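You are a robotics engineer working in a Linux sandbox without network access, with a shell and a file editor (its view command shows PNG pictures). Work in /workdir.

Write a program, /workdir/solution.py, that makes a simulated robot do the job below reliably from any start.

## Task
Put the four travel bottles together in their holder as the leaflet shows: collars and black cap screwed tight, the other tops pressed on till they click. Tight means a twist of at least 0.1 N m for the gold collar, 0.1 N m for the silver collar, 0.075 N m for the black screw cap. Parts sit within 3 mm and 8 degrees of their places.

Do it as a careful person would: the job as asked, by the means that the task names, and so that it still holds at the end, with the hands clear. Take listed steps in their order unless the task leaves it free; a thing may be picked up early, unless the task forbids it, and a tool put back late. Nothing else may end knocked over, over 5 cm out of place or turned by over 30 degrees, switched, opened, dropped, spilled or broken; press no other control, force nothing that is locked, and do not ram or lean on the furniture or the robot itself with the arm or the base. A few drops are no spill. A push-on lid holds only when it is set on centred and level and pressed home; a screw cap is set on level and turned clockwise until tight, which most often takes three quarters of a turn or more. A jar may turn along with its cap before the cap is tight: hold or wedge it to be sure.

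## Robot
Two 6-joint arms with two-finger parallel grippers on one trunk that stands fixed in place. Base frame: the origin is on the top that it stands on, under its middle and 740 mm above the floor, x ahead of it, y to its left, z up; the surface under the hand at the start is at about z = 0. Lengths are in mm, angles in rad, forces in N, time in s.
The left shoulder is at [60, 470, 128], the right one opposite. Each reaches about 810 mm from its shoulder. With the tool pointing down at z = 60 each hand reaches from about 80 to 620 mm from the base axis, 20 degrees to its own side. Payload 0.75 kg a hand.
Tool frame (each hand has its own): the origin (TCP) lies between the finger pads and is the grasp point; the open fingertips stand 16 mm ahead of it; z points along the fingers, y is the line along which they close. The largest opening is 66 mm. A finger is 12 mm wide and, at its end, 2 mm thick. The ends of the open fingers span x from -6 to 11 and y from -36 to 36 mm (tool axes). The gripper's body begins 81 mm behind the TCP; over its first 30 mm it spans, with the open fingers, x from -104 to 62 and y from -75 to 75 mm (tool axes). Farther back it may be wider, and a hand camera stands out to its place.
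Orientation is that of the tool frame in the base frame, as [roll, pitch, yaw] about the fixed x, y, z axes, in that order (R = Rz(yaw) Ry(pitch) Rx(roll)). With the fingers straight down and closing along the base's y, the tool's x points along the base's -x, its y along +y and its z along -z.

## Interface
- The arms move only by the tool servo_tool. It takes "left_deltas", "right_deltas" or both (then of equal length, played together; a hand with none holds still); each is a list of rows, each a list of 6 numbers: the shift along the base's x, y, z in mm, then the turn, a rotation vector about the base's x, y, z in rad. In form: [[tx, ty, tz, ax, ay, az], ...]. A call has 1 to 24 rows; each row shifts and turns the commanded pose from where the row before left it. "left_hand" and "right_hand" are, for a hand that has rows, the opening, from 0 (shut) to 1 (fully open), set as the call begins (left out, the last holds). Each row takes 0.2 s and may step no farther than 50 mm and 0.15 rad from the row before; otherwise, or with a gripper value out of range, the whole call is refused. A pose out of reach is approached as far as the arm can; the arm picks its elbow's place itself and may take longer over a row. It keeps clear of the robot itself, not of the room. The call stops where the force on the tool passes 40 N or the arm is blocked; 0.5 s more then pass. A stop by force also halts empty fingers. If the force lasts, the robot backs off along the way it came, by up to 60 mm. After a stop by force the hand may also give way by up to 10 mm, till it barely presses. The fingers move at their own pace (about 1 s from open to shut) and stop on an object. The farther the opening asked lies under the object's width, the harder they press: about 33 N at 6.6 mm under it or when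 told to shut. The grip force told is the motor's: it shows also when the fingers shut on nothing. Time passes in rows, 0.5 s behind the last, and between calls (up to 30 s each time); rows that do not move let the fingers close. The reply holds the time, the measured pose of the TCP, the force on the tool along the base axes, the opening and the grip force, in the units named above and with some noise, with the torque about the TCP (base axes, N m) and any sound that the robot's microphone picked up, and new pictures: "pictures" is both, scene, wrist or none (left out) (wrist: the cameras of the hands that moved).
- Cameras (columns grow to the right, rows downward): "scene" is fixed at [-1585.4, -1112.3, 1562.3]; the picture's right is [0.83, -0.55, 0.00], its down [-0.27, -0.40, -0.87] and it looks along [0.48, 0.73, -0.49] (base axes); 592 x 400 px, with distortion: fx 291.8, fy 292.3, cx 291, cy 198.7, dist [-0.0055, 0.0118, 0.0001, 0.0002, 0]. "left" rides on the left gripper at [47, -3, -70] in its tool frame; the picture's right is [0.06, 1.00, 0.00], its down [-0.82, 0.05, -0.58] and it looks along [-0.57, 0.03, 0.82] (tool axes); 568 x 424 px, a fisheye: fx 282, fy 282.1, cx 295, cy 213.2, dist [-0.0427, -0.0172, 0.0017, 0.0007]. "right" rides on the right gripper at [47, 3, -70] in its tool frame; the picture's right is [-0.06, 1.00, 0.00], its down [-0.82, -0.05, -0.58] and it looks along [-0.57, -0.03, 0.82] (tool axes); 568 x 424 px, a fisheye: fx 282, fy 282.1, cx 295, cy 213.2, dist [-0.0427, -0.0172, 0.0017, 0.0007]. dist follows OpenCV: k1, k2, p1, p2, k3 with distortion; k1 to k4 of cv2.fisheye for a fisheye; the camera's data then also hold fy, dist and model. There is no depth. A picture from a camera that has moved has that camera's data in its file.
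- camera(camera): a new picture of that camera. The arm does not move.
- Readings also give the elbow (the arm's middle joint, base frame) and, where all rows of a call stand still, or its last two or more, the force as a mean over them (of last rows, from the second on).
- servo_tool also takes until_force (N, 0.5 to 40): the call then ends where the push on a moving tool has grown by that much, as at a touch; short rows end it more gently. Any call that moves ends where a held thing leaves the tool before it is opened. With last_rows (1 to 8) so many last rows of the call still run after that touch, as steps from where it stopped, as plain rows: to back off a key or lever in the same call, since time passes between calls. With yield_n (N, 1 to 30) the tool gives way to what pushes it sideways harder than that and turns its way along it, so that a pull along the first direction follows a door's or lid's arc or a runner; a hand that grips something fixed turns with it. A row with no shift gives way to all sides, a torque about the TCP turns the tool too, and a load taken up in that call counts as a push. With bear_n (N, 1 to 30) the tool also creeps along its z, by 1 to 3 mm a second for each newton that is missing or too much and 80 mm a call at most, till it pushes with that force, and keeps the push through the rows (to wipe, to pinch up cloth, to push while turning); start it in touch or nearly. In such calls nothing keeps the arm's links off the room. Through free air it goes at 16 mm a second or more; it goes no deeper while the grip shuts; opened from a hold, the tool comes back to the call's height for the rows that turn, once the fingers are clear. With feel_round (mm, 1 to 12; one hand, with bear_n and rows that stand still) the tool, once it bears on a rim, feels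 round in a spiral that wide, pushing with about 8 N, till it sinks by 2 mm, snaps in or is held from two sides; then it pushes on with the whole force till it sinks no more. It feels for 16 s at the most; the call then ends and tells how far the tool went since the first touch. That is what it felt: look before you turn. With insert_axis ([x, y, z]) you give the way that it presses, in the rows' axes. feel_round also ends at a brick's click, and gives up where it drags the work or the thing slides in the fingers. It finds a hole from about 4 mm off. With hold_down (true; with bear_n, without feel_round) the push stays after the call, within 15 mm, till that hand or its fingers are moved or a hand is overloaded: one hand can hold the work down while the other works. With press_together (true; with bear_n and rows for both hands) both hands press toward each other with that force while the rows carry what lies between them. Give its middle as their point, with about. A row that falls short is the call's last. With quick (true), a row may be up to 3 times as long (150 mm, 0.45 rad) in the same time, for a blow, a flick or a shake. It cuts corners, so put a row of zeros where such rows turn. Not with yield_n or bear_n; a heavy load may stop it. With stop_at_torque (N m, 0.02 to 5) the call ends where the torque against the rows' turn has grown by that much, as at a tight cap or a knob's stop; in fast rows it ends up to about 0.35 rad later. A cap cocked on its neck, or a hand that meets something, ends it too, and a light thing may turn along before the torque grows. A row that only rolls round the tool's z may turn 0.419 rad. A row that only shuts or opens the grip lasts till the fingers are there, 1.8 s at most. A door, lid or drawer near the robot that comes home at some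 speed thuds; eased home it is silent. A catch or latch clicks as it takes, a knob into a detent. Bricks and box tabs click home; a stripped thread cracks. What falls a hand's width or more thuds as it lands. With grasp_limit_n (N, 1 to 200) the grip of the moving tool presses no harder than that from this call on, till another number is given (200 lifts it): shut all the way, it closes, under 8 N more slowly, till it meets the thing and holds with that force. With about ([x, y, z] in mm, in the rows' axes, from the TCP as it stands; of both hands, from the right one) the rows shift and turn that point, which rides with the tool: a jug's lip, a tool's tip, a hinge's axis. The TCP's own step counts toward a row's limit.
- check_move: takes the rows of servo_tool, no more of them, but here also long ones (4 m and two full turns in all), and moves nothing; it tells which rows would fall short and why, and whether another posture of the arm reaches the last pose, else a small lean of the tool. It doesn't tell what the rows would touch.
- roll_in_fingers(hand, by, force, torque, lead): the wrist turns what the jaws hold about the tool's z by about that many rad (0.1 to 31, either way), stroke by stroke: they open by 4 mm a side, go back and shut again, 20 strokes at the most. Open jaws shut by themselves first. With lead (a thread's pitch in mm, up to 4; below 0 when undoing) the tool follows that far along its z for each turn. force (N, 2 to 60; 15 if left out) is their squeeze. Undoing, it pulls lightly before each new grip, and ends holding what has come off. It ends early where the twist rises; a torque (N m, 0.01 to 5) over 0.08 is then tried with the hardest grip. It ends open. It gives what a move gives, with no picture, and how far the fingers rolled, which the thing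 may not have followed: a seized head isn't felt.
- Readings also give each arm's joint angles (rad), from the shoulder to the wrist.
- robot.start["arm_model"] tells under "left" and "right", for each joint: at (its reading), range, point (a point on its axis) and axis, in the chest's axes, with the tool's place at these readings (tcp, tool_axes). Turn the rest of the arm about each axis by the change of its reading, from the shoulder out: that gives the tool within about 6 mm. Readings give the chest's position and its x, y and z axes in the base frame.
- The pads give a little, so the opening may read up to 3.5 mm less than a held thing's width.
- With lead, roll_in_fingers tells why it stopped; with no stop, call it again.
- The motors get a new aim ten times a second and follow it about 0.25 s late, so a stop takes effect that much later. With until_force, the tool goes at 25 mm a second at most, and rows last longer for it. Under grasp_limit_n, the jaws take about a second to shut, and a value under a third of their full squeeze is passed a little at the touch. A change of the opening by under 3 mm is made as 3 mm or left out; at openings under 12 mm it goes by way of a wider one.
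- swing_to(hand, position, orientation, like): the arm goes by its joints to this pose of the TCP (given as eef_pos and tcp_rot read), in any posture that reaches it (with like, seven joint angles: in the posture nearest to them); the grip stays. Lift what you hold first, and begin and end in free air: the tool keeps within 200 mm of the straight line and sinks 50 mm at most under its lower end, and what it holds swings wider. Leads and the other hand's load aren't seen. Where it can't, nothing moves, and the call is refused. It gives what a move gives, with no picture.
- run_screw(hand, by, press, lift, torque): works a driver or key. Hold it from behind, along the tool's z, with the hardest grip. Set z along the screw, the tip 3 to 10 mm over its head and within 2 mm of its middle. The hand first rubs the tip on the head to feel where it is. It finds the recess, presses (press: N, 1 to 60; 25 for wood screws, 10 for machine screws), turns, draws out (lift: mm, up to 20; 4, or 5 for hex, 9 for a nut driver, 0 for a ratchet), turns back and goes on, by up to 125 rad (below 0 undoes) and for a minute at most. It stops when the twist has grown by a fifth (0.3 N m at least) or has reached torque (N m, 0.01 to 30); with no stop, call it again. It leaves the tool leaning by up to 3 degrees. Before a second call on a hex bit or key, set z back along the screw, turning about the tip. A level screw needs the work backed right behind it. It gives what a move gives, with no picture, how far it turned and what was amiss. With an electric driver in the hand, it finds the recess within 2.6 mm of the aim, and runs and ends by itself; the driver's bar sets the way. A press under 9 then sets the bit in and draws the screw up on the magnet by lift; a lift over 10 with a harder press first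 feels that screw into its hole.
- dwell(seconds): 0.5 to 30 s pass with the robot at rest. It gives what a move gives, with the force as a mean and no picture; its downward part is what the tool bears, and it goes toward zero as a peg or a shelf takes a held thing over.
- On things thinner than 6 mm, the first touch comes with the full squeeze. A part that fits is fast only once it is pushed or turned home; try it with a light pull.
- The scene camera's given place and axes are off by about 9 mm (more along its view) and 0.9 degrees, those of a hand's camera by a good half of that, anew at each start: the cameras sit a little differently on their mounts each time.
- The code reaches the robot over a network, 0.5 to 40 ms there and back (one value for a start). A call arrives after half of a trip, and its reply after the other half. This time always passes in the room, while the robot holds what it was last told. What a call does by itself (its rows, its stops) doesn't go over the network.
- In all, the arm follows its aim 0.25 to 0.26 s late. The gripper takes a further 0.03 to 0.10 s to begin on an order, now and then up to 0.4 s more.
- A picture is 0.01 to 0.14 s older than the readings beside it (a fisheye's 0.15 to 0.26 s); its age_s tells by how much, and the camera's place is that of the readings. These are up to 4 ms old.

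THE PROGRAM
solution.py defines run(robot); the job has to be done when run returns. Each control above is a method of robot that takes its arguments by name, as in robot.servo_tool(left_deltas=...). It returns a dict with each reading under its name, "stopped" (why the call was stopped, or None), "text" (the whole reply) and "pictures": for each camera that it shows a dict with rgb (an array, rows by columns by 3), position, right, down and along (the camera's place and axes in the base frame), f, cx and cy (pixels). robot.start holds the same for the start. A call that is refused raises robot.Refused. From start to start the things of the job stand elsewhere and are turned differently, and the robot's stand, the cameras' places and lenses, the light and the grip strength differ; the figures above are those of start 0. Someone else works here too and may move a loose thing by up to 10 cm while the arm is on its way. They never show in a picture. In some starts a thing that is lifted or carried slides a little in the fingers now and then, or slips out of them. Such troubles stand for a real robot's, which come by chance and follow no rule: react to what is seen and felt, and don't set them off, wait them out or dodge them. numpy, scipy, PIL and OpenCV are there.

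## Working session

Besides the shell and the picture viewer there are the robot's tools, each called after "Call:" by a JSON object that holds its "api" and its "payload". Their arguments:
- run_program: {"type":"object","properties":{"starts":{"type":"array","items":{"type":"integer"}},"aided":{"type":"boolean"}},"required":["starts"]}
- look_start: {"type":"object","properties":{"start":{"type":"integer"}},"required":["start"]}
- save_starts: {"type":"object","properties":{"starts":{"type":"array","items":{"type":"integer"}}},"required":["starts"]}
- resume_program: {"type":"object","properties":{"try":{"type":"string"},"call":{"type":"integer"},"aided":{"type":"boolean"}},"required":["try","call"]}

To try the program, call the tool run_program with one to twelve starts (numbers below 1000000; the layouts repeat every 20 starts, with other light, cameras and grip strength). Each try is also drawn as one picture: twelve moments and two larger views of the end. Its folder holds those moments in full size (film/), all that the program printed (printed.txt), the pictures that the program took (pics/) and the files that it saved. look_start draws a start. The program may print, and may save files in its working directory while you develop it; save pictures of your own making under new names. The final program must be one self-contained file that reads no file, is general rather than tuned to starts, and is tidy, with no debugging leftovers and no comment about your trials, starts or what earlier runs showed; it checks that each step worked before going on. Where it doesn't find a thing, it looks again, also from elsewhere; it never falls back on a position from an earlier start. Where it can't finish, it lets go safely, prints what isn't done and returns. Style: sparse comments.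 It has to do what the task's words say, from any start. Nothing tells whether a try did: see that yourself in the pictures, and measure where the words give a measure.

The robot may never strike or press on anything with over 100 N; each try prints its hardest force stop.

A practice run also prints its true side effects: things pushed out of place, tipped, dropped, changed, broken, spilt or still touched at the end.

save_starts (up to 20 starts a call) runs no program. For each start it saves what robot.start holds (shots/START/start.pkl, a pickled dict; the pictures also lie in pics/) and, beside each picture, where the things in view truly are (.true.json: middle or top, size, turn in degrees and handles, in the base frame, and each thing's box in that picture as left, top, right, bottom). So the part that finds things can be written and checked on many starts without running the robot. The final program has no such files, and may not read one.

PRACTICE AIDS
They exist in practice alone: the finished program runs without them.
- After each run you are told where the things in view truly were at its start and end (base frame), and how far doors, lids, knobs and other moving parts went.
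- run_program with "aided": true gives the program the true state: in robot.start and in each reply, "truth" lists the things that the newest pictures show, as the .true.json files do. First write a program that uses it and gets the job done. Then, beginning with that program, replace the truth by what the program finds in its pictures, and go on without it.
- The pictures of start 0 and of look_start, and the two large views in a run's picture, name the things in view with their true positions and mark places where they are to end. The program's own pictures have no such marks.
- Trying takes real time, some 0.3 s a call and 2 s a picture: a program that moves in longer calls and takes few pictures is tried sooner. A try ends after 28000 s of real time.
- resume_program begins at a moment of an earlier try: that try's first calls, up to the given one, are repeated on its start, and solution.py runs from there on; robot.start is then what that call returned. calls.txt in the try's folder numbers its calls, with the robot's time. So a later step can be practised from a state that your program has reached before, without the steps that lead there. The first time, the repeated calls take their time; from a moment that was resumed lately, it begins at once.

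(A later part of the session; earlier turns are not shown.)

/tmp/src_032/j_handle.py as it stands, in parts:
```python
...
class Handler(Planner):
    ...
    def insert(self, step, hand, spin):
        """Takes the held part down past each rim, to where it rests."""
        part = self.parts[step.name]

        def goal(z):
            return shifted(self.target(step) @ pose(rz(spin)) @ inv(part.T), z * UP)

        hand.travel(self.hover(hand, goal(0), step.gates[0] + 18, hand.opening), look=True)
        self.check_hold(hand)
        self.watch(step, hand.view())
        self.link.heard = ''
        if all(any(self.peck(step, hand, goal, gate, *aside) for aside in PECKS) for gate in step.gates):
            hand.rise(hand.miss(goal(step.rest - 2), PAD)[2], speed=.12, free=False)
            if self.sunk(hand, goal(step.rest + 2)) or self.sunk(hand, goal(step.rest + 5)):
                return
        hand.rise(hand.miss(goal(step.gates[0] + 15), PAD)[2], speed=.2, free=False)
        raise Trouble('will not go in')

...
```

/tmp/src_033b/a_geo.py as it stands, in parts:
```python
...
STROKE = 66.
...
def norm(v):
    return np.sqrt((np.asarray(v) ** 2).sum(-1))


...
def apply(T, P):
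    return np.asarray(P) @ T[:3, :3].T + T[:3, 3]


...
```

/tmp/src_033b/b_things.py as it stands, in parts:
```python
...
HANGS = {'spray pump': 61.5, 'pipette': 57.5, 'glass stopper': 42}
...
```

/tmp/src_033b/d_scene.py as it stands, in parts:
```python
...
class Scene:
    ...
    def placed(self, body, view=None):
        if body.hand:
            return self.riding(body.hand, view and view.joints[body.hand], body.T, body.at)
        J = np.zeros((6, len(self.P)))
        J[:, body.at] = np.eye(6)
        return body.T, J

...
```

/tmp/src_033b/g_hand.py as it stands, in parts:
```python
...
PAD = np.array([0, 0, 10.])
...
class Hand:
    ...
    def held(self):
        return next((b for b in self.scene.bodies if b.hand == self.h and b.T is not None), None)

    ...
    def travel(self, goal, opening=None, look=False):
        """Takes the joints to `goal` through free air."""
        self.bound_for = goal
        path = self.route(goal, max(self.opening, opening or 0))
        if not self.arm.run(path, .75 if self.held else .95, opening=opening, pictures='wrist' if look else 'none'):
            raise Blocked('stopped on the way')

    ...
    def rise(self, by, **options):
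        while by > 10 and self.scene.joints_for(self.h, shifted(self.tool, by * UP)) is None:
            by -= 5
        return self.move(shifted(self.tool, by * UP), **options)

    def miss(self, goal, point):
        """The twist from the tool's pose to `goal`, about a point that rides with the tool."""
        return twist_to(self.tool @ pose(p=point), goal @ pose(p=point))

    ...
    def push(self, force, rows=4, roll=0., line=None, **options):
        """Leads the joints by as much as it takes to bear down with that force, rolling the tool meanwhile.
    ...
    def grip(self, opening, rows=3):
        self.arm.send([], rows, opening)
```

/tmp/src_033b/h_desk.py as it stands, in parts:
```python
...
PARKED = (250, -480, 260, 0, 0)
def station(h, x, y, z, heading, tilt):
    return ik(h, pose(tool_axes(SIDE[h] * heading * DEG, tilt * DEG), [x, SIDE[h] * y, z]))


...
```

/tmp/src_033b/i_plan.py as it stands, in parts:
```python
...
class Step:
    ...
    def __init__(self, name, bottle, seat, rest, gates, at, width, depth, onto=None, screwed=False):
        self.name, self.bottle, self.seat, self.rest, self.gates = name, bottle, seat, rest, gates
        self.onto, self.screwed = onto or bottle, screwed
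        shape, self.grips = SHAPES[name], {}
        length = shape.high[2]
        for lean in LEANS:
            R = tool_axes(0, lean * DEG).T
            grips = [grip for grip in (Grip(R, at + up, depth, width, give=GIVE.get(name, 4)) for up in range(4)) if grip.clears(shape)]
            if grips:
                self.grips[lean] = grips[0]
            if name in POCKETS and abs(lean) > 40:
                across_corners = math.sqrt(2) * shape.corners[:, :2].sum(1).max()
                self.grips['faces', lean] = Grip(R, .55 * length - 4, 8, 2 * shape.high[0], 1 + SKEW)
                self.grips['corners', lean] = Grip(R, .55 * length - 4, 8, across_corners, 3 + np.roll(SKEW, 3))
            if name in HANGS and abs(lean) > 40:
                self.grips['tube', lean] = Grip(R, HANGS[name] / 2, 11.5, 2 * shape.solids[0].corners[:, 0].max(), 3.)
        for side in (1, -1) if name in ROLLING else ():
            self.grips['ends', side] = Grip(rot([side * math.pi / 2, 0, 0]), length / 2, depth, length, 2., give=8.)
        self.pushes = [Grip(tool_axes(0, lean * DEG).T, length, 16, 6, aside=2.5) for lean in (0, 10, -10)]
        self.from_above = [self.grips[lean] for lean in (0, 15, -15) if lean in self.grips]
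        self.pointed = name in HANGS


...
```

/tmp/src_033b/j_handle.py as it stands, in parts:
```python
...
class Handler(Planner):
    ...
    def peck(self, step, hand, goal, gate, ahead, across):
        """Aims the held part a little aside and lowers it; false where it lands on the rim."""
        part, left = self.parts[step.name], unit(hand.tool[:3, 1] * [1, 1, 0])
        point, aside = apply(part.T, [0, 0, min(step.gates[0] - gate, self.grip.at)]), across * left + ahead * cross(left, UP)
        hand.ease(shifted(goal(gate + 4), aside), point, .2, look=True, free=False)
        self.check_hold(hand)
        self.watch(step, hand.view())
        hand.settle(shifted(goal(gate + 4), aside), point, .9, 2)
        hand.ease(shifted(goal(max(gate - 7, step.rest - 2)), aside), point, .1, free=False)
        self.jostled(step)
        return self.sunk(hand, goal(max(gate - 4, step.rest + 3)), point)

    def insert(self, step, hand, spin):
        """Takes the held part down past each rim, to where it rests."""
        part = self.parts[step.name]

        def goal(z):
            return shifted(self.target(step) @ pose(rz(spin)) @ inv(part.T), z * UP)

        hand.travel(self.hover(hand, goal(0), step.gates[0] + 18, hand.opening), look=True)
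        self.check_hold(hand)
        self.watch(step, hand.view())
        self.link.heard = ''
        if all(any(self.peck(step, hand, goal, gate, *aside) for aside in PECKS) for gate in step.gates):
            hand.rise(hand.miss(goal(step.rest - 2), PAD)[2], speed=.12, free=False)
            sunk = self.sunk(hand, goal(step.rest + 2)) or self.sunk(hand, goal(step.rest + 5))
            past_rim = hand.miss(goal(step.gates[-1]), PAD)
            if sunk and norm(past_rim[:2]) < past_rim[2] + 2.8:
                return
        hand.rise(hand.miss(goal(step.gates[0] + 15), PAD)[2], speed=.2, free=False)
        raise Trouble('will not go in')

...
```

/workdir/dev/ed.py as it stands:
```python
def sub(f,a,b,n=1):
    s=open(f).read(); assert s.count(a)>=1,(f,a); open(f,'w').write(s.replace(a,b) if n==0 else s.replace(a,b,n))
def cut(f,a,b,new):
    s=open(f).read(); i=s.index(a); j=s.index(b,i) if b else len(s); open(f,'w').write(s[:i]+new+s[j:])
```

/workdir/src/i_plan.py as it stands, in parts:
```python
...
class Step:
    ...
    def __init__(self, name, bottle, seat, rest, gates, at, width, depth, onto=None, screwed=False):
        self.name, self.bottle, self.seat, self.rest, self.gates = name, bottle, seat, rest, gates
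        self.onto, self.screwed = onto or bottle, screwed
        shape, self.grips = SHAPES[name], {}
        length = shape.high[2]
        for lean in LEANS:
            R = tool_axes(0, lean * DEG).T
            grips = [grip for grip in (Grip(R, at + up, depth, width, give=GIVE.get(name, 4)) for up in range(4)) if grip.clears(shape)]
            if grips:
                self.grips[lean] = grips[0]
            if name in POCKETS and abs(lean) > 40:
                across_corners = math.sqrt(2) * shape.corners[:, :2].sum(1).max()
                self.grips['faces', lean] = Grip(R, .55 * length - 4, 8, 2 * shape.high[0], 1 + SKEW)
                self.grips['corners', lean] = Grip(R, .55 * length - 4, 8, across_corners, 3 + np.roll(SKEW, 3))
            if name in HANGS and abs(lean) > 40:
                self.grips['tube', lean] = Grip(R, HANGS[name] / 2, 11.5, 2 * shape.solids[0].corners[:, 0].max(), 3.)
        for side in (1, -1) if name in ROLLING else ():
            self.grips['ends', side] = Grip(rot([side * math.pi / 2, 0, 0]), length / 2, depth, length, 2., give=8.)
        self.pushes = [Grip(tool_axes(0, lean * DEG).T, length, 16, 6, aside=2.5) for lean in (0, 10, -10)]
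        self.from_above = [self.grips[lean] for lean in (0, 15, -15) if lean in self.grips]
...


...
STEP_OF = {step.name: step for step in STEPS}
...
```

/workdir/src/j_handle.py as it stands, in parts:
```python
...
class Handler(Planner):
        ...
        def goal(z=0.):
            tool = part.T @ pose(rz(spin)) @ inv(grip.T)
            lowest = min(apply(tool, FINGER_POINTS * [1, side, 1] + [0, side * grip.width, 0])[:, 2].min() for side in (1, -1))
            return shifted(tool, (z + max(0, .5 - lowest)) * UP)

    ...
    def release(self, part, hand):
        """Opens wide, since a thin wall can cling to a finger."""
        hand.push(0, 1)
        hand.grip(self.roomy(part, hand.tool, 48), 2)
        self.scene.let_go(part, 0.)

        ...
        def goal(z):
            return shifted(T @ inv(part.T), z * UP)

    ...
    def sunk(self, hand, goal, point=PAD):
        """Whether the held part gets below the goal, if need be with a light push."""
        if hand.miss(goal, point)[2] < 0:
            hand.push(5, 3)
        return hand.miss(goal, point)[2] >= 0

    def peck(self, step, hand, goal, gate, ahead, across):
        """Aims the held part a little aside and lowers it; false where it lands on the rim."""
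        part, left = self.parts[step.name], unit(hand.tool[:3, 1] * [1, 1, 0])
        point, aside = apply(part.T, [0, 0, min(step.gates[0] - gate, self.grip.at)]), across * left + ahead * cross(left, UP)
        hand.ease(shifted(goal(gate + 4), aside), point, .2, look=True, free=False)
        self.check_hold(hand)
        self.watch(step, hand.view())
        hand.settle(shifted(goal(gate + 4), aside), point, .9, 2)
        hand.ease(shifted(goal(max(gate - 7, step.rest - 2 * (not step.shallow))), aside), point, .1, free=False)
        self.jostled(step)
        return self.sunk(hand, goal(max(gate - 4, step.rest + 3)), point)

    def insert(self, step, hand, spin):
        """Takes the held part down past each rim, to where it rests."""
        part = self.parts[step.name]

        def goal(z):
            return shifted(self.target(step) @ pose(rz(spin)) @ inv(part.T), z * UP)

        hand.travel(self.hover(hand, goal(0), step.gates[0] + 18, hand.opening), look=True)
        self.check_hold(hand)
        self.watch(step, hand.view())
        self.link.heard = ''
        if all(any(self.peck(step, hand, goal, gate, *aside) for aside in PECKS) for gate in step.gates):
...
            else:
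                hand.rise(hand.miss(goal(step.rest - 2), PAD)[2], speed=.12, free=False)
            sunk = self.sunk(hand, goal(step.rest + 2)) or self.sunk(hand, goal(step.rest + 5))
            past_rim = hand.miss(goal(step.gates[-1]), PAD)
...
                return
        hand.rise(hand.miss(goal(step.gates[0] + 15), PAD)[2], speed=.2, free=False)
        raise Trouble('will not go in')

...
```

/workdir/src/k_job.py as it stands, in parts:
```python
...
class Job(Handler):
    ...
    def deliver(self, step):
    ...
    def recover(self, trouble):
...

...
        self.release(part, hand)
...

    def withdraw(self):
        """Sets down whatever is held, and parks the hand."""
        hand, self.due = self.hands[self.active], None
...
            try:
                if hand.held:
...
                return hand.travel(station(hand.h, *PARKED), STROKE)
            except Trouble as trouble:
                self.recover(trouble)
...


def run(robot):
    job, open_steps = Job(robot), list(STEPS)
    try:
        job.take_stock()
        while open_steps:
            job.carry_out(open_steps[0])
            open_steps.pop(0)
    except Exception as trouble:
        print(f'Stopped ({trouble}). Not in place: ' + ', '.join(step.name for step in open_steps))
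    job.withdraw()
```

```bash
cd /workdir && python - <<'E'
import sys; sys.path.insert(0,'dev')
from ed import *
sub('src/i_plan.py',"        self.pointed = name in HANGS\n","        self.pointed, self.shallow = name in HANGS, gates[-1] - rest < 3\n")
sub('src/j_handle.py',"goal(max(gate - 7, step.rest - 2)), aside)","goal(max(gate - 7, step.rest - 2 * (not step.shallow))), aside)")
sub('src/j_handle.py',"""            hand.rise(hand.miss(goal(step.rest - 2), PAD)[2], speed=.12, free=False)
""","""            if step.shallow:
                hand.push(6, 3)
            else:
                hand.rise(hand.miss(goal(step.rest - 2), PAD)[2], speed=.12, free=False)
""")
sub('src/j_handle.py',"""            if sunk and norm(past_rim[:2]) < past_rim[2] + 2.8:""","""            if sunk and norm(past_rim[:2]) < max(5, past_rim[2] + 2.8):""")
cut('src/k_job.py',"    def withdraw(self):","def run(robot):",'''    def lay_down(self, hand):
        """Lowers the held part right where it is until it touches, and lets go."""
        part = hand.held
        lowest = apply(self.scene.placed(part)[0], part.shape.corners)[:, 2].min()
        hand.rise(-lowest, speed=.1, free=False, until_force=12)
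        self.release(part, hand)
        hand.rise(50)

    def withdraw(self):
        """Sets down whatever is held, and parks the hand."""
        hand, self.due = self.hands[self.active], None
        for attempt in range(4):
            try:
                if hand.held:
                    self.deliver(STEP_OF[hand.held.name]) if attempt < 2 else self.lay_down(hand)
                return hand.travel(station(hand.h, *PARKED), STROKE)
            except Trouble as trouble:
                self.recover(trouble)
        hand.grip(STROKE)


''')
E
sed -n '/def lay_down/,$p' src/k_job.py; cat dev/ed.py; cat src/a_geo.py
```

```text
    def lay_down(self, hand):
        """Lowers the held part right where it is until it touches, and lets go."""
        part = hand.held
        lowest = apply(self.scene.placed(part)[0], part.shape.corners)[:, 2].min()
        hand.rise(-lowest, speed=.1, free=False, until_force=12)
        self.release(part, hand)
        hand.rise(50)

    def withdraw(self):
        """Sets down whatever is held, and parks the hand."""
        hand, self.due = self.hands[self.active], None
        for attempt in range(4):
            try:
                if hand.held:
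                    self.deliver(STEP_OF[hand.held.name]) if attempt < 2 else self.lay_down(hand)
                return hand.travel(station(hand.h, *PARKED), STROKE)
            except Trouble as trouble:
                self.recover(trouble)
        hand.grip(STROKE)


def run(robot):
    job, open_steps = Job(robot), list(STEPS)
    try:
        job.take_stock()
        while open_steps:
            job.carry_out(open_steps[0])
            open_steps.pop(0)
    except Exception as trouble:
        print(f'Stopped ({trouble}). Not in place: ' + ', '.join(step.name for step in open_steps))
    job.withdraw()
def sub(f,a,b,n=1):
    s=open(f).read(); assert s.count(a)>=1,(f,a); open(f,'w').write(s.replace(a,b) if n==0 else s.replace(a,b,n))
def cut(f,a,b,new):
    s=open(f).read(); i=s.index(a); j=s.index(b,i) if b else len(s); open(f,'w').write(s[:i]+new+s[j:])
import itertools
import math

import cv2
import numpy as np
from scipy.spatial import ConvexHull
from scipy.spatial.transform import Rotation

# ---------------------------------------------------------------- geometry and arm kinematics

HANDS = ('left', 'right')
SIDE = {'left': -1., 'right': 1.}
OTHER = {'left': 'right', 'right': 'left'}
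UP = np.array([0., 0., 1.])
DEG = math.pi / 180
UPPER_ARM, FOREARM, WRIST = (60., 300.), 300., 199.7
JOINT_MIN = np.array([-1.2, -1.1, .36, -2.3, .15, -2.95])
JOINT_MAX = np.array([2.6, 1.17, 2.95, 2.3, 2.13, 2.95])
STROKE = 66.


def rot(w):
    return cv2.Rodrigues(np.asarray(w, float))[0]


def rotvec(R):
    return Rotation.from_matrix(R).as_rotvec()


def norm(v):
    return np.sqrt((np.asarray(v) ** 2).sum(-1))


def unit(v):
    return np.asarray(v, float) / np.maximum(norm(v), 1e-12)[..., None]


def cross(a, b):
    a, b = np.asarray(a), np.asarray(b)
    return a[..., [1, 2, 0]] * b[..., [2, 0, 1]] - a[..., [2, 0, 1]] * b[..., [1, 2, 0]]


def ramp(x, zero, one):
    return np.clip((x - zero) / (one - zero), 0, 1)


def ry(a):
    c, s = math.cos(a), math.sin(a)
    return np.array([[c, 0, s], [0, 1., 0], [-s, 0, c]])


def rz(a):
    c, s = math.cos(a), math.sin(a)
    return np.array([[c, -s, 0], [s, c, 0], [0, 0, 1.]])


def pose(R=np.eye(3), p=(0, 0, 0)):
    T = np.eye(4)
    T[:3, :3], T[:3, 3] = R, p
    return T


def inv(T):
    return pose(T[:3, :3].T, -T[:3, :3].T @ T[:3, 3])


def apply(T, P):
    return np.asarray(P) @ T[:3, :3].T + T[:3, 3]


def shifted(T, d):
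    return pose(T[:3, :3], T[:3, 3] + d)


def nudged(T, twist):
    return pose(rot(twist[3:6]) @ T[:3, :3], T[:3, 3] + twist[:3])


def twist_to(T, goal):
    return np.r_[goal[:3, 3] - T[:3, 3], rotvec(goal[:3, :3] @ T[:3, :3].T)]


def carry_over(lever):
    """Maps a twist about one point to the same twist about the point `lever` away."""
    A = np.eye(6)
    A[:3, 3:] = cross(np.eye(3), lever).T
    return A


def turn_onto(a, b):
    c = cross(a, b)
    return rot(unit(c) * math.atan2(norm(c), a @ b))


def tool_axes(heading, tilt):
    """Fingers down, leaning forward along `heading` by `tilt`; the camera is behind them."""
    return rz(heading) @ ry(math.pi - tilt)


def shoulder(h):
    return np.array([60., -470. * SIDE[h], 128.])


def chain(h, q):
    """Tool pose, and a point and the axis of each joint."""
    s, base = SIDE[h], shoulder(h)
    R1 = rz(s * q[0])
    elbow = base + R1 @ ry(q[1]) @ np.array([UPPER_ARM[0], 0, UPPER_ARM[1]])
    R3 = R1 @ ry(q[1] + q[2])
    wrist = elbow + FOREARM * R3[:, 2]
    R4 = R3 @ rz(s * q[3])
    R = R4 @ ry(q[4]) @ rz(s * q[5])
    points = np.array([base, base, elbow, wrist, wrist, wrist])
    axes = np.array([s * UP, R1[:, 1], R1[:, 1], s * R3[:, 2], R4[:, 1], s * R[:, 2]])
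    return pose(R, wrist + WRIST * R[:, 2]), points, axes


def fk(h, q):
    return chain(h, q)[0]


def jacobian(h, q):
    T, points, axes = chain(h, q)
    return np.r_[cross(axes, T[:3, 3] - points).T, axes.T]


def ik(h, T):
    s, a, b = SIDE[h], math.hypot(*UPPER_ARM), FOREARM
    x, y, z = T[:3, 3] - WRIST * T[:3, 2] - shoulder(h)
    d = math.sqrt(x * x + y * y + z * z)
    if not 60 < d < a + b:
        return None
    azimuth = math.atan2(y, x)
    upper = math.atan2(math.hypot(x, y), z) - math.acos((a * a + d * d - b * b) / (2 * a * d))
    fore = upper + math.pi - math.acos((a * a + b * b - d * d) / (2 * a * b))
    lift = upper - math.atan2(*UPPER_ARM)
    M = (rz(azimuth) @ ry(fore)).T @ T[:3, :3]
    return np.array([s * azimuth, lift, fore - lift, s * math.atan2(M[1, 2], M[0, 2]),
                     math.acos(min(1, max(-1, M[2, 2]))), s * math.atan2(M[2, 1], -M[2, 0])])


def slack(q):
    """Distance to the nearest joint limit; negative where the posture is not allowed."""
    return -1. if q is None else min((q - JOINT_MIN).min(), (JOINT_MAX - q).min())


def gravity_load(h, q):
    T, points, axes = chain(h, q)
    masses = ((.8, .35 * points[1] + .65 * points[2], 2), (.35, .6 * points[2] + .4 * points[3], 3),
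              (.4, .2 * points[2] + .8 * points[3], 4), (.7, points[3] + 85 * T[:3, 2] - 8 * T[:3, 0], 6))
    torque = np.zeros(6)
    for mass, centre, n in masses:
        arm = (centre - points[:n]) / 1000
        torque[:n] += 9.81 * mass * (axes[:n, 1] * arm[:, 0] - axes[:n, 0] * arm[:, 1])
    return torque
```

```bash
cd /workdir && python - <<'E'
import sys; sys.path.insert(0,'dev')
from ed import *
cut('src/j_handle.py',"            sunk = self.sunk(hand, goal(step.rest + 2))","        hand.rise(hand.miss(goal(step.gates[0] + 15)","""            if self.sunk(hand, goal(step.rest + 2)) or self.sunk(hand, goal(step.rest + 5)):
                return
""")
E
sed -n '/def insert/,/def press/p' src/j_handle.py; python build.py dev/m_job.py && python -c "
import ast;ast.parse(open('/workdir/solution.py').read())" && cp -r src /tmp/src_034 && echo ok
```

```text
    def insert(self, step, hand, spin):
        """Takes the held part down past each rim, to where it rests."""
        part = self.parts[step.name]

        def goal(z):
            return shifted(self.target(step) @ pose(rz(spin)) @ inv(part.T), z * UP)

        hand.travel(self.hover(hand, goal(0), step.gates[0] + 18, hand.opening), look=True)
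        self.check_hold(hand)
        self.watch(step, hand.view())
        self.link.heard = ''
        if all(any(self.peck(step, hand, goal, gate, *aside) for aside in PECKS) for gate in step.gates):
            if step.shallow:
                hand.push(6, 3)
            else:
                hand.rise(hand.miss(goal(step.rest - 2), PAD)[2], speed=.12, free=False)
            if self.sunk(hand, goal(step.rest + 2)) or self.sunk(hand, goal(step.rest + 5)):
                return
        hand.rise(hand.miss(goal(step.gates[0] + 15), PAD)[2], speed=.2, free=False)
        raise Trouble('will not go in')

    def press(self, hand, forces, travel):
ok
```

Call:
{"api": "run_program", "payload": {"starts": [180,183,186,187,190,191,192,193,196,198,199,206], "aided": true}}

```text
start 180: the program ran to its end; ended at 897 s after 526 calls; force stops 0; side effects: none; picture: runs/034_start180/film.png
truly, at the start (base frame, mm): spray bottle middle [425.0, -16.0, 37.0], turned 166.0 degrees; dropper bottle middle [235.0, 13.0, 34.0], turned 124.0 degrees; roller bottle middle [357.0, -87.0, 37.0], turned -92.0 degrees; dabber bottle middle [369.0, 64.0, 27.0], turned -19.0 degrees; spray pump middle [350.0, -303.0, 51.0], turned -90.0 degrees; pipette middle [350.0, -348.0, 49.0], turned -90.0 degrees; gold collar middle [553.0, -352.0, 7.0], turned 139.0 degrees; blue cap middle [403.0, -427.0, 17.0], turned 68.0 degrees; silver collar middle [383.0, 147.0, 7.0], turned -143.0 degrees; red bulb middle [427.0, -186.0, 9.0], turned -10.0 degrees; roller ball middle [455.0, -284.0, 7.0], turned -92.0 degrees; black screw cap middle [347.0, -191.0, 11.0], turned -135.0 degrees; glass stopper middle [350.0, -438.0, 64.0], turned -90.0 degrees; bottle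 leaflet middle [599.0, -80.0, 133.0], turned -90.0 degrees; perfume box middle [670.0, -490.0, 63.0], turned -89.0 degrees
truly, at the end (base frame, mm): spray bottle middle [291.0, 10.0, 45.0], turned 180.0 degrees; dropper bottle middle [290.0, -56.0, 42.0], turned 90.0 degrees; roller bottle middle [290.0, -113.0, 45.0], turned -92.0 degrees; dabber bottle middle [290.0, -170.0, 35.0], turned 180.0 degrees; spray pump middle [291.0, 10.0, 63.0], turned -72.0 degrees; pipette middle [290.0, -56.0, 55.0], turned -62.0 degrees; gold collar middle [291.0, 10.0, 80.0], turned -138.0 degrees; blue cap middle [291.0, 10.0, 98.0], turned -54.0 degrees; silver collar middle [290.0, -56.0, 74.0], turned -12.0 degrees; red bulb middle [290.0, -56.0, 98.0], turned 156.0 degrees; black screw cap middle [290.0, -113.0, 87.0], turned 41.0 degrees; glass stopper middle [290.0, -170.0, 56.0], turned -31.0 degrees

start 183: the program ran to its end; ended at 956 s after 584 calls; force stops 0; side effects: none; picture: runs/034_start183/film.png
truly, at the start (base frame, mm): spray bottle middle [343.0, 204.0, 37.0], turned 26.0 degrees; dropper bottle middle [235.0, -44.0, 34.0], turned -22.0 degrees; roller bottle middle [508.0, 406.0, 37.0], turned 130.0 degrees; dabber bottle middle [97.0, 148.0, 27.0], turned 44.0 degrees; spray pump middle [350.0, -153.0, 51.0], turned -90.0 degrees; pipette middle [350.0, -198.0, 49.0], turned -90.0 degrees; gold collar middle [448.0, -223.0, 7.0], turned 179.0 degrees; spray head middle [439.0, -22.0, 7.0], turned 18.0 degrees; blue cap middle [240.0, -188.0, 17.0], turned 11.0 degrees; silver collar middle [378.0, 37.0, 7.0], turned 57.0 degrees; red bulb middle [442.0, 397.0, 9.0], turned -149.0 degrees; roller ball middle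 [414.0, -235.0, 7.0], turned 40.0 degrees; black screw cap middle [382.0, 104.0, 11.0], turned 154.0 degrees; glass stopper middle [350.0, -288.0, 64.0], turned -90.0 degrees; bottle leaflet middle [587.0, 50.0, 133.0], turned -95.0 degrees; perfume box middle [670.0, -340.0, 63.0], turned -89.0 degrees
truly, at the end (base frame, mm): spray bottle middle [290.0, 160.0, 45.0], turned 0.0 degrees; dropper bottle middle [290.0, 95.0, 42.0], turned 0.0 degrees; roller bottle middle [290.0, 37.0, 45.0], turned 90.0 degrees; dabber bottle middle [290.0, -20.0, 35.0], turned 89.0 degrees; blue cap middle [290.0, 160.0, 98.0], turned -145.0 degrees; silver collar middle [290.0, 95.0, 74.0], turned -142.0 degrees; red bulb middle [290.0, 95.0, 98.0], turned -3.0 degrees; black screw cap middle [290.0, 37.0, 87.0], turned -134.0 degrees; glass stopper middle [290.0, -20.0, 56.0], turned -75.0 degrees

start 186: the program ran to its end; ended at 912 s after 543 calls; force stops 0; side effects: none; picture: runs/034_start186/film.png
truly, at the start (base frame, mm): spray bottle middle [265.0, 157.0, 37.0], turned -113.0 degrees; dropper bottle middle [86.0, 183.0, 34.0], turned 123.0 degrees; roller bottle middle [304.0, -22.0, 37.0], turned 84.0 degrees; dabber bottle middle [301.0, 44.0, 27.0], turned -1.0 degrees; spray pump middle [300.0, -303.0, 51.0], turned -90.0 degrees; pipette middle [300.0, -348.0, 49.0], turned -90.0 degrees; gold collar middle [344.0, -226.0, 7.0], turned -143.0 degrees; spray head middle [292.0, -94.0, 7.0], turned -52.0 degrees; blue cap middle [167.0, -215.0, 17.0], turned 140.0 degrees; silver collar middle [311.0, 229.0, 7.0], turned 138.0 degrees; red bulb middle [355.0, -67.0, 9.0], turned -129.0 degrees; roller ball middle [174.0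, -274.0, 7.0], turned 47.0 degrees; black screw cap middle [157.0, -10.0, 11.0], turned -95.0 degrees; glass stopper middle [300.0, -438.0, 64.0], turned -90.0 degrees; bottle leaflet middle [518.0, 14.0, 133.0], turned -86.0 degrees
truly, at the end (base frame, mm): spray bottle middle [241.0, 10.0, 45.0], turned -90.0 degrees; dropper bottle middle [240.0, -55.0, 42.0], turned 180.0 degrees; roller bottle middle [240.0, -113.0, 45.0], turned 88.0 degrees; dabber bottle middle [240.0, -170.0, 35.0], turned 0.0 degrees; spray pump middle [241.0, 11.0, 63.0], turned -78.0 degrees; gold collar middle [241.0, 10.0, 80.0], turned 54.0 degrees; blue cap middle [241.0, 10.0, 98.0], turned -47.0 degrees; silver collar middle [240.0, -55.0, 74.0], turned -80.0 degrees; red bulb middle [241.0, -55.0, 98.0], turned 36.0 degrees; black screw cap middle [240.0, -113.0, 87.0], turned 138.0 degrees; glass stopper middle [240.0, -170.0, 56.0], turned -29.0 degrees; perfume box middle [620.0, -490.0, 63.0], turned -89.0 degrees; perfume box middle [620.0, -568.0, 63.0], turned -92.0 degrees

start 187: the program ran to its end; ended at 1007 s after 581 calls; force stops 0; side effects: none; picture: runs/034_start187/film.png
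truly, at the start (base frame, mm): spray bottle middle [295.0, 356.0, 37.0], turned 131.0 degrees; dropper bottle middle [353.0, 4.0, 34.0], turned -24.0 degrees; roller bottle middle [179.0, 307.0, 37.0], turned -55.0 degrees; dabber bottle middle [239.0, -101.0, 27.0], turned 12.0 degrees; spray pump middle [350.0, -253.0, 51.0], turned -90.0 degrees; pipette middle [350.0, -298.0, 49.0], turned -90.0 degrees; gold collar middle [225.0, -354.0, 7.0], turned 102.0 degrees; spray head middle [392.0, -303.0, 7.0], turned -63.0 degrees; blue cap middle [387.0, -195.0, 17.0], turned 100.0 degrees; silver collar middle [178.0, -95.0, 7.0], turned 170.0 degrees; red bulb middle [239.0, 102.0, 9.0], turned 158.0 degrees; roller ball middle [406.0, -94.0, 7.0], turned -123.0 degrees; black screw cap middle [239.0, -43.0, 11.0], turned 84.0 degrees; glass stopper middle [350.0, -388.0, 64.0], turned -90.0 degrees; bottle leaflet middle [575.0, 5.0, 133.0], turned -83.0 degrees
truly, at the end (base frame, mm): spray bottle middle [290.0, 60.0, 45.0], turned 90.0 degrees; dropper bottle middle [290.0, -5.0, 42.0], turned 0.0 degrees; roller bottle middle [290.0, -64.0, 45.0], turned -91.0 degrees; dabber bottle middle [290.0, -120.0, 35.0], turned 0.0 degrees; gold collar middle [290.0, 60.0, 80.0], turned 155.0 degrees; blue cap middle [290.0, 60.0, 98.0], turned 58.0 degrees; silver collar middle [290.0, -5.0, 74.0], turned 5.0 degrees; red bulb middle [290.0, -5.0, 98.0], turned 73.0 degrees; black screw cap middle [290.0, -64.0, 87.0], turned 18.0 degrees; glass stopper middle [290.0, -120.0, 56.0], turned -45.0 degrees

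start 190: the program ran to its end; ended at 1016 s after 584 calls; force stops 0; side effects: none; picture: runs/034_start190/film.png
truly, at the start (base frame, mm): spray bottle middle [248.0, 466.0, 37.0], turned 15.0 degrees; dropper bottle middle [329.0, 304.0, 34.0], turned -85.0 degrees; roller bottle middle [333.0, 59.0, 37.0], turned 55.0 degrees; dabber bottle middle [78.0, 49.0, 27.0], turned 56.0 degrees; spray pump middle [300.0, -153.0, 51.0], turned -90.0 degrees; pipette middle [300.0, -198.0, 49.0], turned -90.0 degrees; gold collar middle [123.0, 158.0, 7.0], turned 119.0 degrees; spray head middle [397.0, -125.0, 7.0], turned -132.0 degrees; blue cap middle [384.0, -260.0, 17.0], turned -86.0 degrees; silver collar middle [401.0, 343.0, 7.0], turned -147.0 degrees; red bulb middle [272.0, 274.0, 9.0], turned -144.0 degrees; roller ball middle [315.0, -88.0, 7.0], turned 162.0 degrees; black screw cap middle [138.0, -176.0, 11.0], turned 121.0 degrees; glass stopper middle [300.0, -288.0, 64.0], turned -90.0 degrees; bottle leaflet middle [549.0, 70.0, 133.0], turned -90.0 degrees
truly, at the end (base frame, mm): spray bottle middle [240.0, 160.0, 45.0], turned 1.0 degrees; dropper bottle middle [240.0, 95.0, 42.0], turned -90.0 degrees; roller bottle middle [240.0, 37.0, 45.0], turned -2.0 degrees; dabber bottle middle [239.0, -21.0, 35.0], turned 90.0 degrees; blue cap middle [240.0, 160.0, 98.0], turned -164.0 degrees; silver collar middle [240.0, 95.0, 74.0], turned -14.0 degrees; black screw cap middle [240.0, 37.0, 87.0], turned -159.0 degrees; glass stopper middle [239.0, -21.0, 56.0], turned -59.0 degrees; perfume box middle [620.0, -496.0, 55.0], turned -88.0 degrees; perfume box middle [620.0, -418.0, 63.0], turned -92.0 degrees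; perfume box middle [620.0, -340.0, 63.0], turned -89.0 degrees

start 191: the program ran to its end; ended at 1050 s after 590 calls; force stops 0; side effects: none; picture: runs/034_start191/film.png
truly, at the start (base frame, mm): spray bottle middle [231.0, 231.0, 37.0], turned 109.0 degrees; dropper bottle middle [83.0, 89.0, 34.0], turned 32.0 degrees; roller bottle middle [472.0, 44.0, 37.0], turned 58.0 degrees; dabber bottle middle [325.0, 447.0, 27.0], turned 22.0 degrees; spray pump middle [350.0, -203.0, 51.0], turned -90.0 degrees; pipette middle [350.0, -248.0, 49.0], turned -90.0 degrees; gold collar middle [186.0, -67.0, 7.0], turned 95.0 degrees; spray head middle [299.0, -326.0, 7.0], turned -137.0 degrees; blue cap middle [421.0, -102.0, 17.0], turned -173.0 degrees; silver collar middle [342.0, -38.0, 7.0], turned 165.0 degrees; red bulb middle [342.0, 45.0, 9.0], turned 143.0 degrees; roller ball middle [458.0, -197.0, 7.0], turned -122.0 degrees; black screw cap middle [172.0, -261.0, 11.0], turned -123.0 degrees; glass stopper middle [350.0, -338.0, 64.0], turned -90.0 degrees; bottle leaflet middle [602.0, 22.0, 133.0], turned -91.0 degrees
truly, at the end (base frame, mm): spray bottle middle [290.0, 110.0, 45.0], turned 89.0 degrees; dropper bottle middle [290.0, 45.0, 42.0], turned -91.0 degrees; roller bottle middle [290.0, -13.0, 45.0], turned -1.0 degrees; dabber bottle middle [289.0, -70.0, 35.0], turned 0.0 degrees; blue cap middle [290.0, 110.0, 98.0], turned -90.0 degrees; silver collar middle [290.0, 45.0, 74.0], turned -157.0 degrees; red bulb middle [290.0, 44.0, 98.0], turned -57.0 degrees; black screw cap middle [290.0, -13.0, 87.0], turned 125.0 degrees; glass stopper middle [289.0, -70.0, 56.0], turned -61.0 degrees

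start 192: the program ran to its end; ended at 992 s after 577 calls; force stops 0; side effects: none; picture: runs/034_start192/film.png
truly, at the start (base frame, mm): spray bottle middle [211.0, 337.0, 37.0], turned 132.0 degrees; dropper bottle middle [372.0, 242.0, 34.0], turned 95.0 degrees; roller bottle middle [324.0, 101.0, 37.0], turned -160.0 degrees; dabber bottle middle [342.0, -55.0, 27.0], turned 150.0 degrees; spray pump middle [300.0, -303.0, 51.0], turned -90.0 degrees; pipette middle [300.0, -348.0, 49.0], turned -90.0 degrees; gold collar middle [374.0, -253.0, 7.0], turned 103.0 degrees; spray head middle [389.0, -4.0, 7.0], turned 115.0 degrees; blue cap middle [226.0, -489.0, 17.0], turned -172.0 degrees; silver collar middle [337.0, 36.0, 7.0], turned 142.0 degrees; red bulb middle [156.0, -59.0, 9.0], turned 63.0 degrees; roller ball middle [287.0, -112.0, 7.0], turned 44.0 degrees; black screw cap middle [248.0, -270.0, 11.0], turned -142.0 degrees; glass stopper middle [300.0, -438.0, 64.0], turned -90.0 degrees; bottle leaflet middle [549.0, -80.0, 133.0], turned -90.0 degrees
truly, at the end (base frame, mm): spray bottle middle [240.0, 10.0, 45.0], turned 90.0 degrees; dropper bottle middle [240.0, -55.0, 42.0], turned 89.0 degrees; roller bottle middle [240.0, -113.0, 45.0], turned 180.0 degrees; dabber bottle middle [239.0, -170.0, 35.0], turned 180.0 degrees; blue cap middle [240.0, 10.0, 98.0], turned -104.0 degrees; silver collar middle [240.0, -55.0, 74.0], turned -32.0 degrees; red bulb middle [240.0, -55.0, 98.0], turned 1.0 degrees; black screw cap middle [240.0, -113.0, 87.0], turned -42.0 degrees; glass stopper middle [239.0, -170.0, 56.0], turned -45.0 degrees; perfume box middle [620.0, -490.0, 63.0], turned -89.0 degrees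; perfume box middle [620.0, -568.0, 63.0], turned -92.0 degrees

start 193: the program ran to its end; ended at 960 s after 559 calls; force stops 0; side effects: none; picture: runs/034_start193/film.png
truly, at the start (base frame, mm): spray bottle middle [376.0, 277.0, 37.0], turned 96.0 degrees; dropper bottle middle [434.0, 254.0, 34.0], turned 47.0 degrees; roller bottle middle [99.0, 130.0, 37.0], turned 81.0 degrees; dabber bottle middle [319.0, 218.0, 27.0], turned -146.0 degrees; spray pump middle [350.0, -203.0, 51.0], turned -90.0 degrees; pipette middle [350.0, -248.0, 49.0], turned -90.0 degrees; gold collar middle [476.0, -310.0, 7.0], turned -95.0 degrees; spray head middle [226.0, -337.0, 7.0], turned 128.0 degrees; blue cap middle [104.0, 7.0, 17.0], turned 113.0 degrees; silver collar middle [352.0, 31.0, 7.0], turned 141.0 degrees; red bulb middle [159.0, 31.0, 9.0], turned 84.0 degrees; roller ball middle [399.0, -94.0, 7.0], turned -92.0 degrees; black screw cap middle [361.0, -40.0, 11.0], turned 120.0 degrees; glass stopper middle [350.0, -338.0, 64.0], turned -90.0 degrees; bottle leaflet middle [563.0, 3.0, 133.0], turned -92.0 degrees
truly, at the end (base frame, mm): spray bottle middle [290.0, 110.0, 45.0], turned 90.0 degrees; dropper bottle middle [290.0, 45.0, 42.0], turned 0.0 degrees; roller bottle middle [290.0, -13.0, 45.0], turned 88.0 degrees; dabber bottle middle [291.0, -70.0, 35.0], turned 180.0 degrees; blue cap middle [290.0, 110.0, 98.0], turned -151.0 degrees; black screw cap middle [290.0, -13.0, 87.0], turned -42.0 degrees; glass stopper middle [291.0, -70.0, 56.0], turned -60.0 degrees

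start 196: the program ran to its end; ended at 939 s after 567 calls; force stops 0; side effects: none; picture: runs/034_start196/film.png
truly, at the start (base frame, mm): spray bottle middle [268.0, 239.0, 37.0], turned -104.0 degrees; dropper bottle middle [208.0, -10.0, 34.0], turned -152.0 degrees; roller bottle middle [254.0, 63.0, 37.0], turned -173.0 degrees; dabber bottle middle [406.0, 99.0, 27.0], turned -62.0 degrees; spray pump middle [350.0, -353.0, 51.0], turned -90.0 degrees; pipette middle [350.0, -398.0, 49.0], turned -90.0 degrees; gold collar middle [147.0, -103.0, 7.0], turned 171.0 degrees; spray head middle [215.0, -497.0, 7.0], turned 103.0 degrees; blue cap middle [200.0, -271.0, 17.0], turned 180.0 degrees; silver collar middle [233.0, 156.0, 7.0], turned 17.0 degrees; red bulb middle [401.0, -55.0, 9.0], turned -106.0 degrees; roller ball middle [262.0, -370.0, 7.0], turned 94.0 degrees; black screw cap middle [380.0, -2.0, 11.0], turned -62.0 degrees; glass stopper middle [350.0, -488.0, 64.0], turned -90.0 degrees; bottle leaflet middle [605.0, -50.0, 133.0], turned -91.0 degrees
truly, at the end (base frame, mm): spray bottle middle [290.0, -40.0, 45.0], turned -90.0 degrees; dropper bottle middle [290.0, -105.0, 42.0], turned -180.0 degrees; roller bottle middle [290.0, -163.0, 45.0], turned 179.0 degrees; dabber bottle middle [290.0, -220.0, 35.0], turned -91.0 degrees; spray pump middle [290.0, -41.0, 63.0], turned -78.0 degrees; gold collar middle [290.0, -40.0, 80.0], turned -30.0 degrees; spray head middle [290.0, -40.0, 106.0], turned -91.0 degrees; blue cap middle [290.0, -40.0, 98.0], turned 157.0 degrees; silver collar middle [290.0, -105.0, 74.0], turned 80.0 degrees; red bulb middle [290.0, -106.0, 98.0], turned 177.0 degrees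; black screw cap middle [290.0, -163.0, 87.0], turned -52.0 degrees; glass stopper middle [290.0, -220.0, 56.0], turned -30.0 degrees

start 198: the program ran to its end; ended at 1061 s after 586 calls; force stops 0; side effects: none; picture: runs/034_start198/film.png
truly, at the start (base frame, mm): spray bottle middle [216.0, 223.0, 37.0], turned 34.0 degrees; dropper bottle middle [354.0, 323.0, 34.0], turned -166.0 degrees; roller bottle middle [282.0, -130.0, 37.0], turned 114.0 degrees; dabber bottle middle [57.0, 147.0, 27.0], turned 131.0 degrees; spray pump middle [250.0, -253.0, 51.0], turned -90.0 degrees; pipette middle [250.0, -298.0, 49.0], turned -90.0 degrees; gold collar middle [272.0, -496.0, 7.0], turned 171.0 degrees; spray head middle [89.0, -59.0, 7.0], turned 21.0 degrees; blue cap middle [11.0, -305.0, 17.0], turned 129.0 degrees; silver collar middle [277.0, -43.0, 7.0], turned -140.0 degrees; red bulb middle [241.0, 80.0, 9.0], turned -7.0 degrees; roller ball middle [339.0, -114.0, 7.0], turned -140.0 degrees; black screw cap middle [106.0, -288.0, 11.0], turned 50.0 degrees; glass stopper middle [250.0, -388.0, 64.0], turned -90.0 degrees; bottle leaflet middle [496.0, -9.0, 133.0], turned -87.0 degrees; perfume box middle [570.0, -440.0, 63.0], turned -89.0 degrees
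truly, at the end (base frame, mm): spray bottle middle [190.0, 60.0, 45.0], turned 0.0 degrees; dropper bottle middle [190.0, -5.0, 42.0], turned 179.0 degrees; roller bottle middle [190.0, -63.0, 45.0], turned 89.0 degrees; dabber bottle middle [189.0, -120.0, 35.0], turned 90.0 degrees; pipette middle [190.0, -5.0, 55.0], turned -54.0 degrees; gold collar middle [190.0, 60.0, 80.0], turned 75.0 degrees; blue cap middle [190.0, 60.0, 98.0], turned -21.0 degrees; silver collar middle [190.0, -5.0, 74.0], turned 31.0 degrees; red bulb middle [190.0, -5.0, 98.0], turned -37.0 degrees; black screw cap middle [190.0, -63.0, 87.0], turned -179.0 degrees; glass stopper middle [189.0, -120.0, 56.0], turned -31.0 degrees; perfume box middle [570.0, -440.0, 63.0], turned -89.0 degrees; perfume box middle [570.0, -518.0, 63.0], turned -92.0 degrees; perfume box middle [570.0, -596.0, 55.0], turned -88.0 degrees

start 199: the program ran to its end; ended at 944 s after 538 calls; force stops 0; side effects: none; picture: runs/034_start199/film.png
truly, at the start (base frame, mm): spray bottle middle [360.0, 330.0, 37.0], turned -144.0 degrees; dropper bottle middle [274.0, 301.0, 34.0], turned -149.0 degrees; roller bottle middle [504.0, 321.0, 37.0], turned -52.0 degrees; dabber bottle middle [60.0, 95.0, 27.0], turned -126.0 degrees; spray pump middle [300.0, -203.0, 51.0], turned -90.0 degrees; pipette middle [300.0, -248.0, 49.0], turned -90.0 degrees; gold collar middle [469.0, -317.0, 7.0], turned 173.0 degrees; spray head middle [166.0, -291.0, 7.0], turned 137.0 degrees; blue cap middle [179.0, -55.0, 17.0], turned 102.0 degrees; silver collar middle [401.0, -62.0, 7.0], turned -34.0 degrees; roller ball middle [303.0, 48.0, 7.0], turned -29.0 degrees; black screw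 cap middle [193.0, -162.0, 11.0], turned 147.0 degrees; glass stopper middle [300.0, -338.0, 64.0], turned -90.0 degrees; bottle leaflet middle [556.0, -71.0, 133.0], turned -90.0 degrees; perfume box middle [620.0, -390.0, 63.0], turned -89.0 degrees
truly, at the end (base frame, mm): spray bottle middle [240.0, 110.0, 45.0], turned 180.0 degrees; dropper bottle middle [240.0, 45.0, 42.0], turned 180.0 degrees; roller bottle middle [240.0, -13.0, 45.0], turned -91.0 degrees; dabber bottle middle [240.0, -71.0, 35.0], turned 0.0 degrees; blue cap middle [240.0, 110.0, 98.0], turned -4.0 degrees; silver collar middle [240.0, 45.0, 74.0], turned 170.0 degrees; black screw cap middle [240.0, -13.0, 87.0], turned -32.0 degrees; glass stopper middle [240.0, -71.0, 56.0], turned -31.0 degrees; perfume box middle [620.0, -468.0, 63.0], turned -92.0 degrees; perfume box middle [620.0, -546.0, 55.0], turned -88.0 degrees; perfume box middle [620.0, -390.0, 63.0], turned -89.0 degrees

start 206: the program ran to its end; ended at 1022 s after 577 calls; force stops 0; side effects: none; picture: runs/034_start206/film.png
truly, at the start (base frame, mm): spray bottle middle [265.0, 157.0, 37.0], turned -113.0 degrees; dropper bottle middle [86.0, 183.0, 34.0], turned 123.0 degrees; roller bottle middle [304.0, -22.0, 37.0], turned 84.0 degrees; dabber bottle middle [301.0, 44.0, 27.0], turned -1.0 degrees; spray pump middle [300.0, -303.0, 51.0], turned -90.0 degrees; pipette middle [300.0, -348.0, 49.0], turned -90.0 degrees; gold collar middle [344.0, -226.0, 7.0], turned -143.0 degrees; spray head middle [292.0, -94.0, 7.0], turned -52.0 degrees; blue cap middle [167.0, -215.0, 17.0], turned 140.0 degrees; silver collar middle [311.0, 229.0, 7.0], turned 138.0 degrees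; red bulb middle [355.0, -67.0, 9.0], turned -129.0 degrees; roller ball middle [174.0, -274.0, 7.0], turned 47.0 degrees; black screw cap middle [157.0, -10.0, 11.0], turned -95.0 degrees; glass stopper middle [300.0, -438.0, 64.0], turned -90.0 degrees; bottle leaflet middle [518.0, 14.0, 133.0], turned -86.0 degrees
truly, at the end (base frame, mm): spray bottle middle [240.0, 9.0, 45.0], turned -90.0 degrees; dropper bottle middle [240.0, -55.0, 42.0], turned -180.0 degrees; roller bottle middle [240.0, -113.0, 45.0], turned -2.0 degrees; dabber bottle middle [240.0, -171.0, 35.0], turned 0.0 degrees; spray pump middle [240.0, 9.0, 63.0], turned -18.0 degrees; gold collar middle [240.0, 9.0, 80.0], turned 58.0 degrees; spray head middle [240.0, 9.0, 105.0], turned -170.0 degrees; blue cap middle [240.0, 9.0, 98.0], turned -33.0 degrees; silver collar middle [240.0, -55.0, 74.0], turned -77.0 degrees; red bulb middle [240.0, -55.0, 98.0], turned 52.0 degrees; black screw cap middle [240.0, -113.0, 87.0], turned 145.0 degrees; glass stopper middle [240.0, -171.0, 56.0], turned -44.0 degrees; perfume box middle [620.0, -490.0, 63.0], turned -89.0 degrees; perfume box middle [620.0, -568.0, 63.0], turned -92.0 degrees
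```

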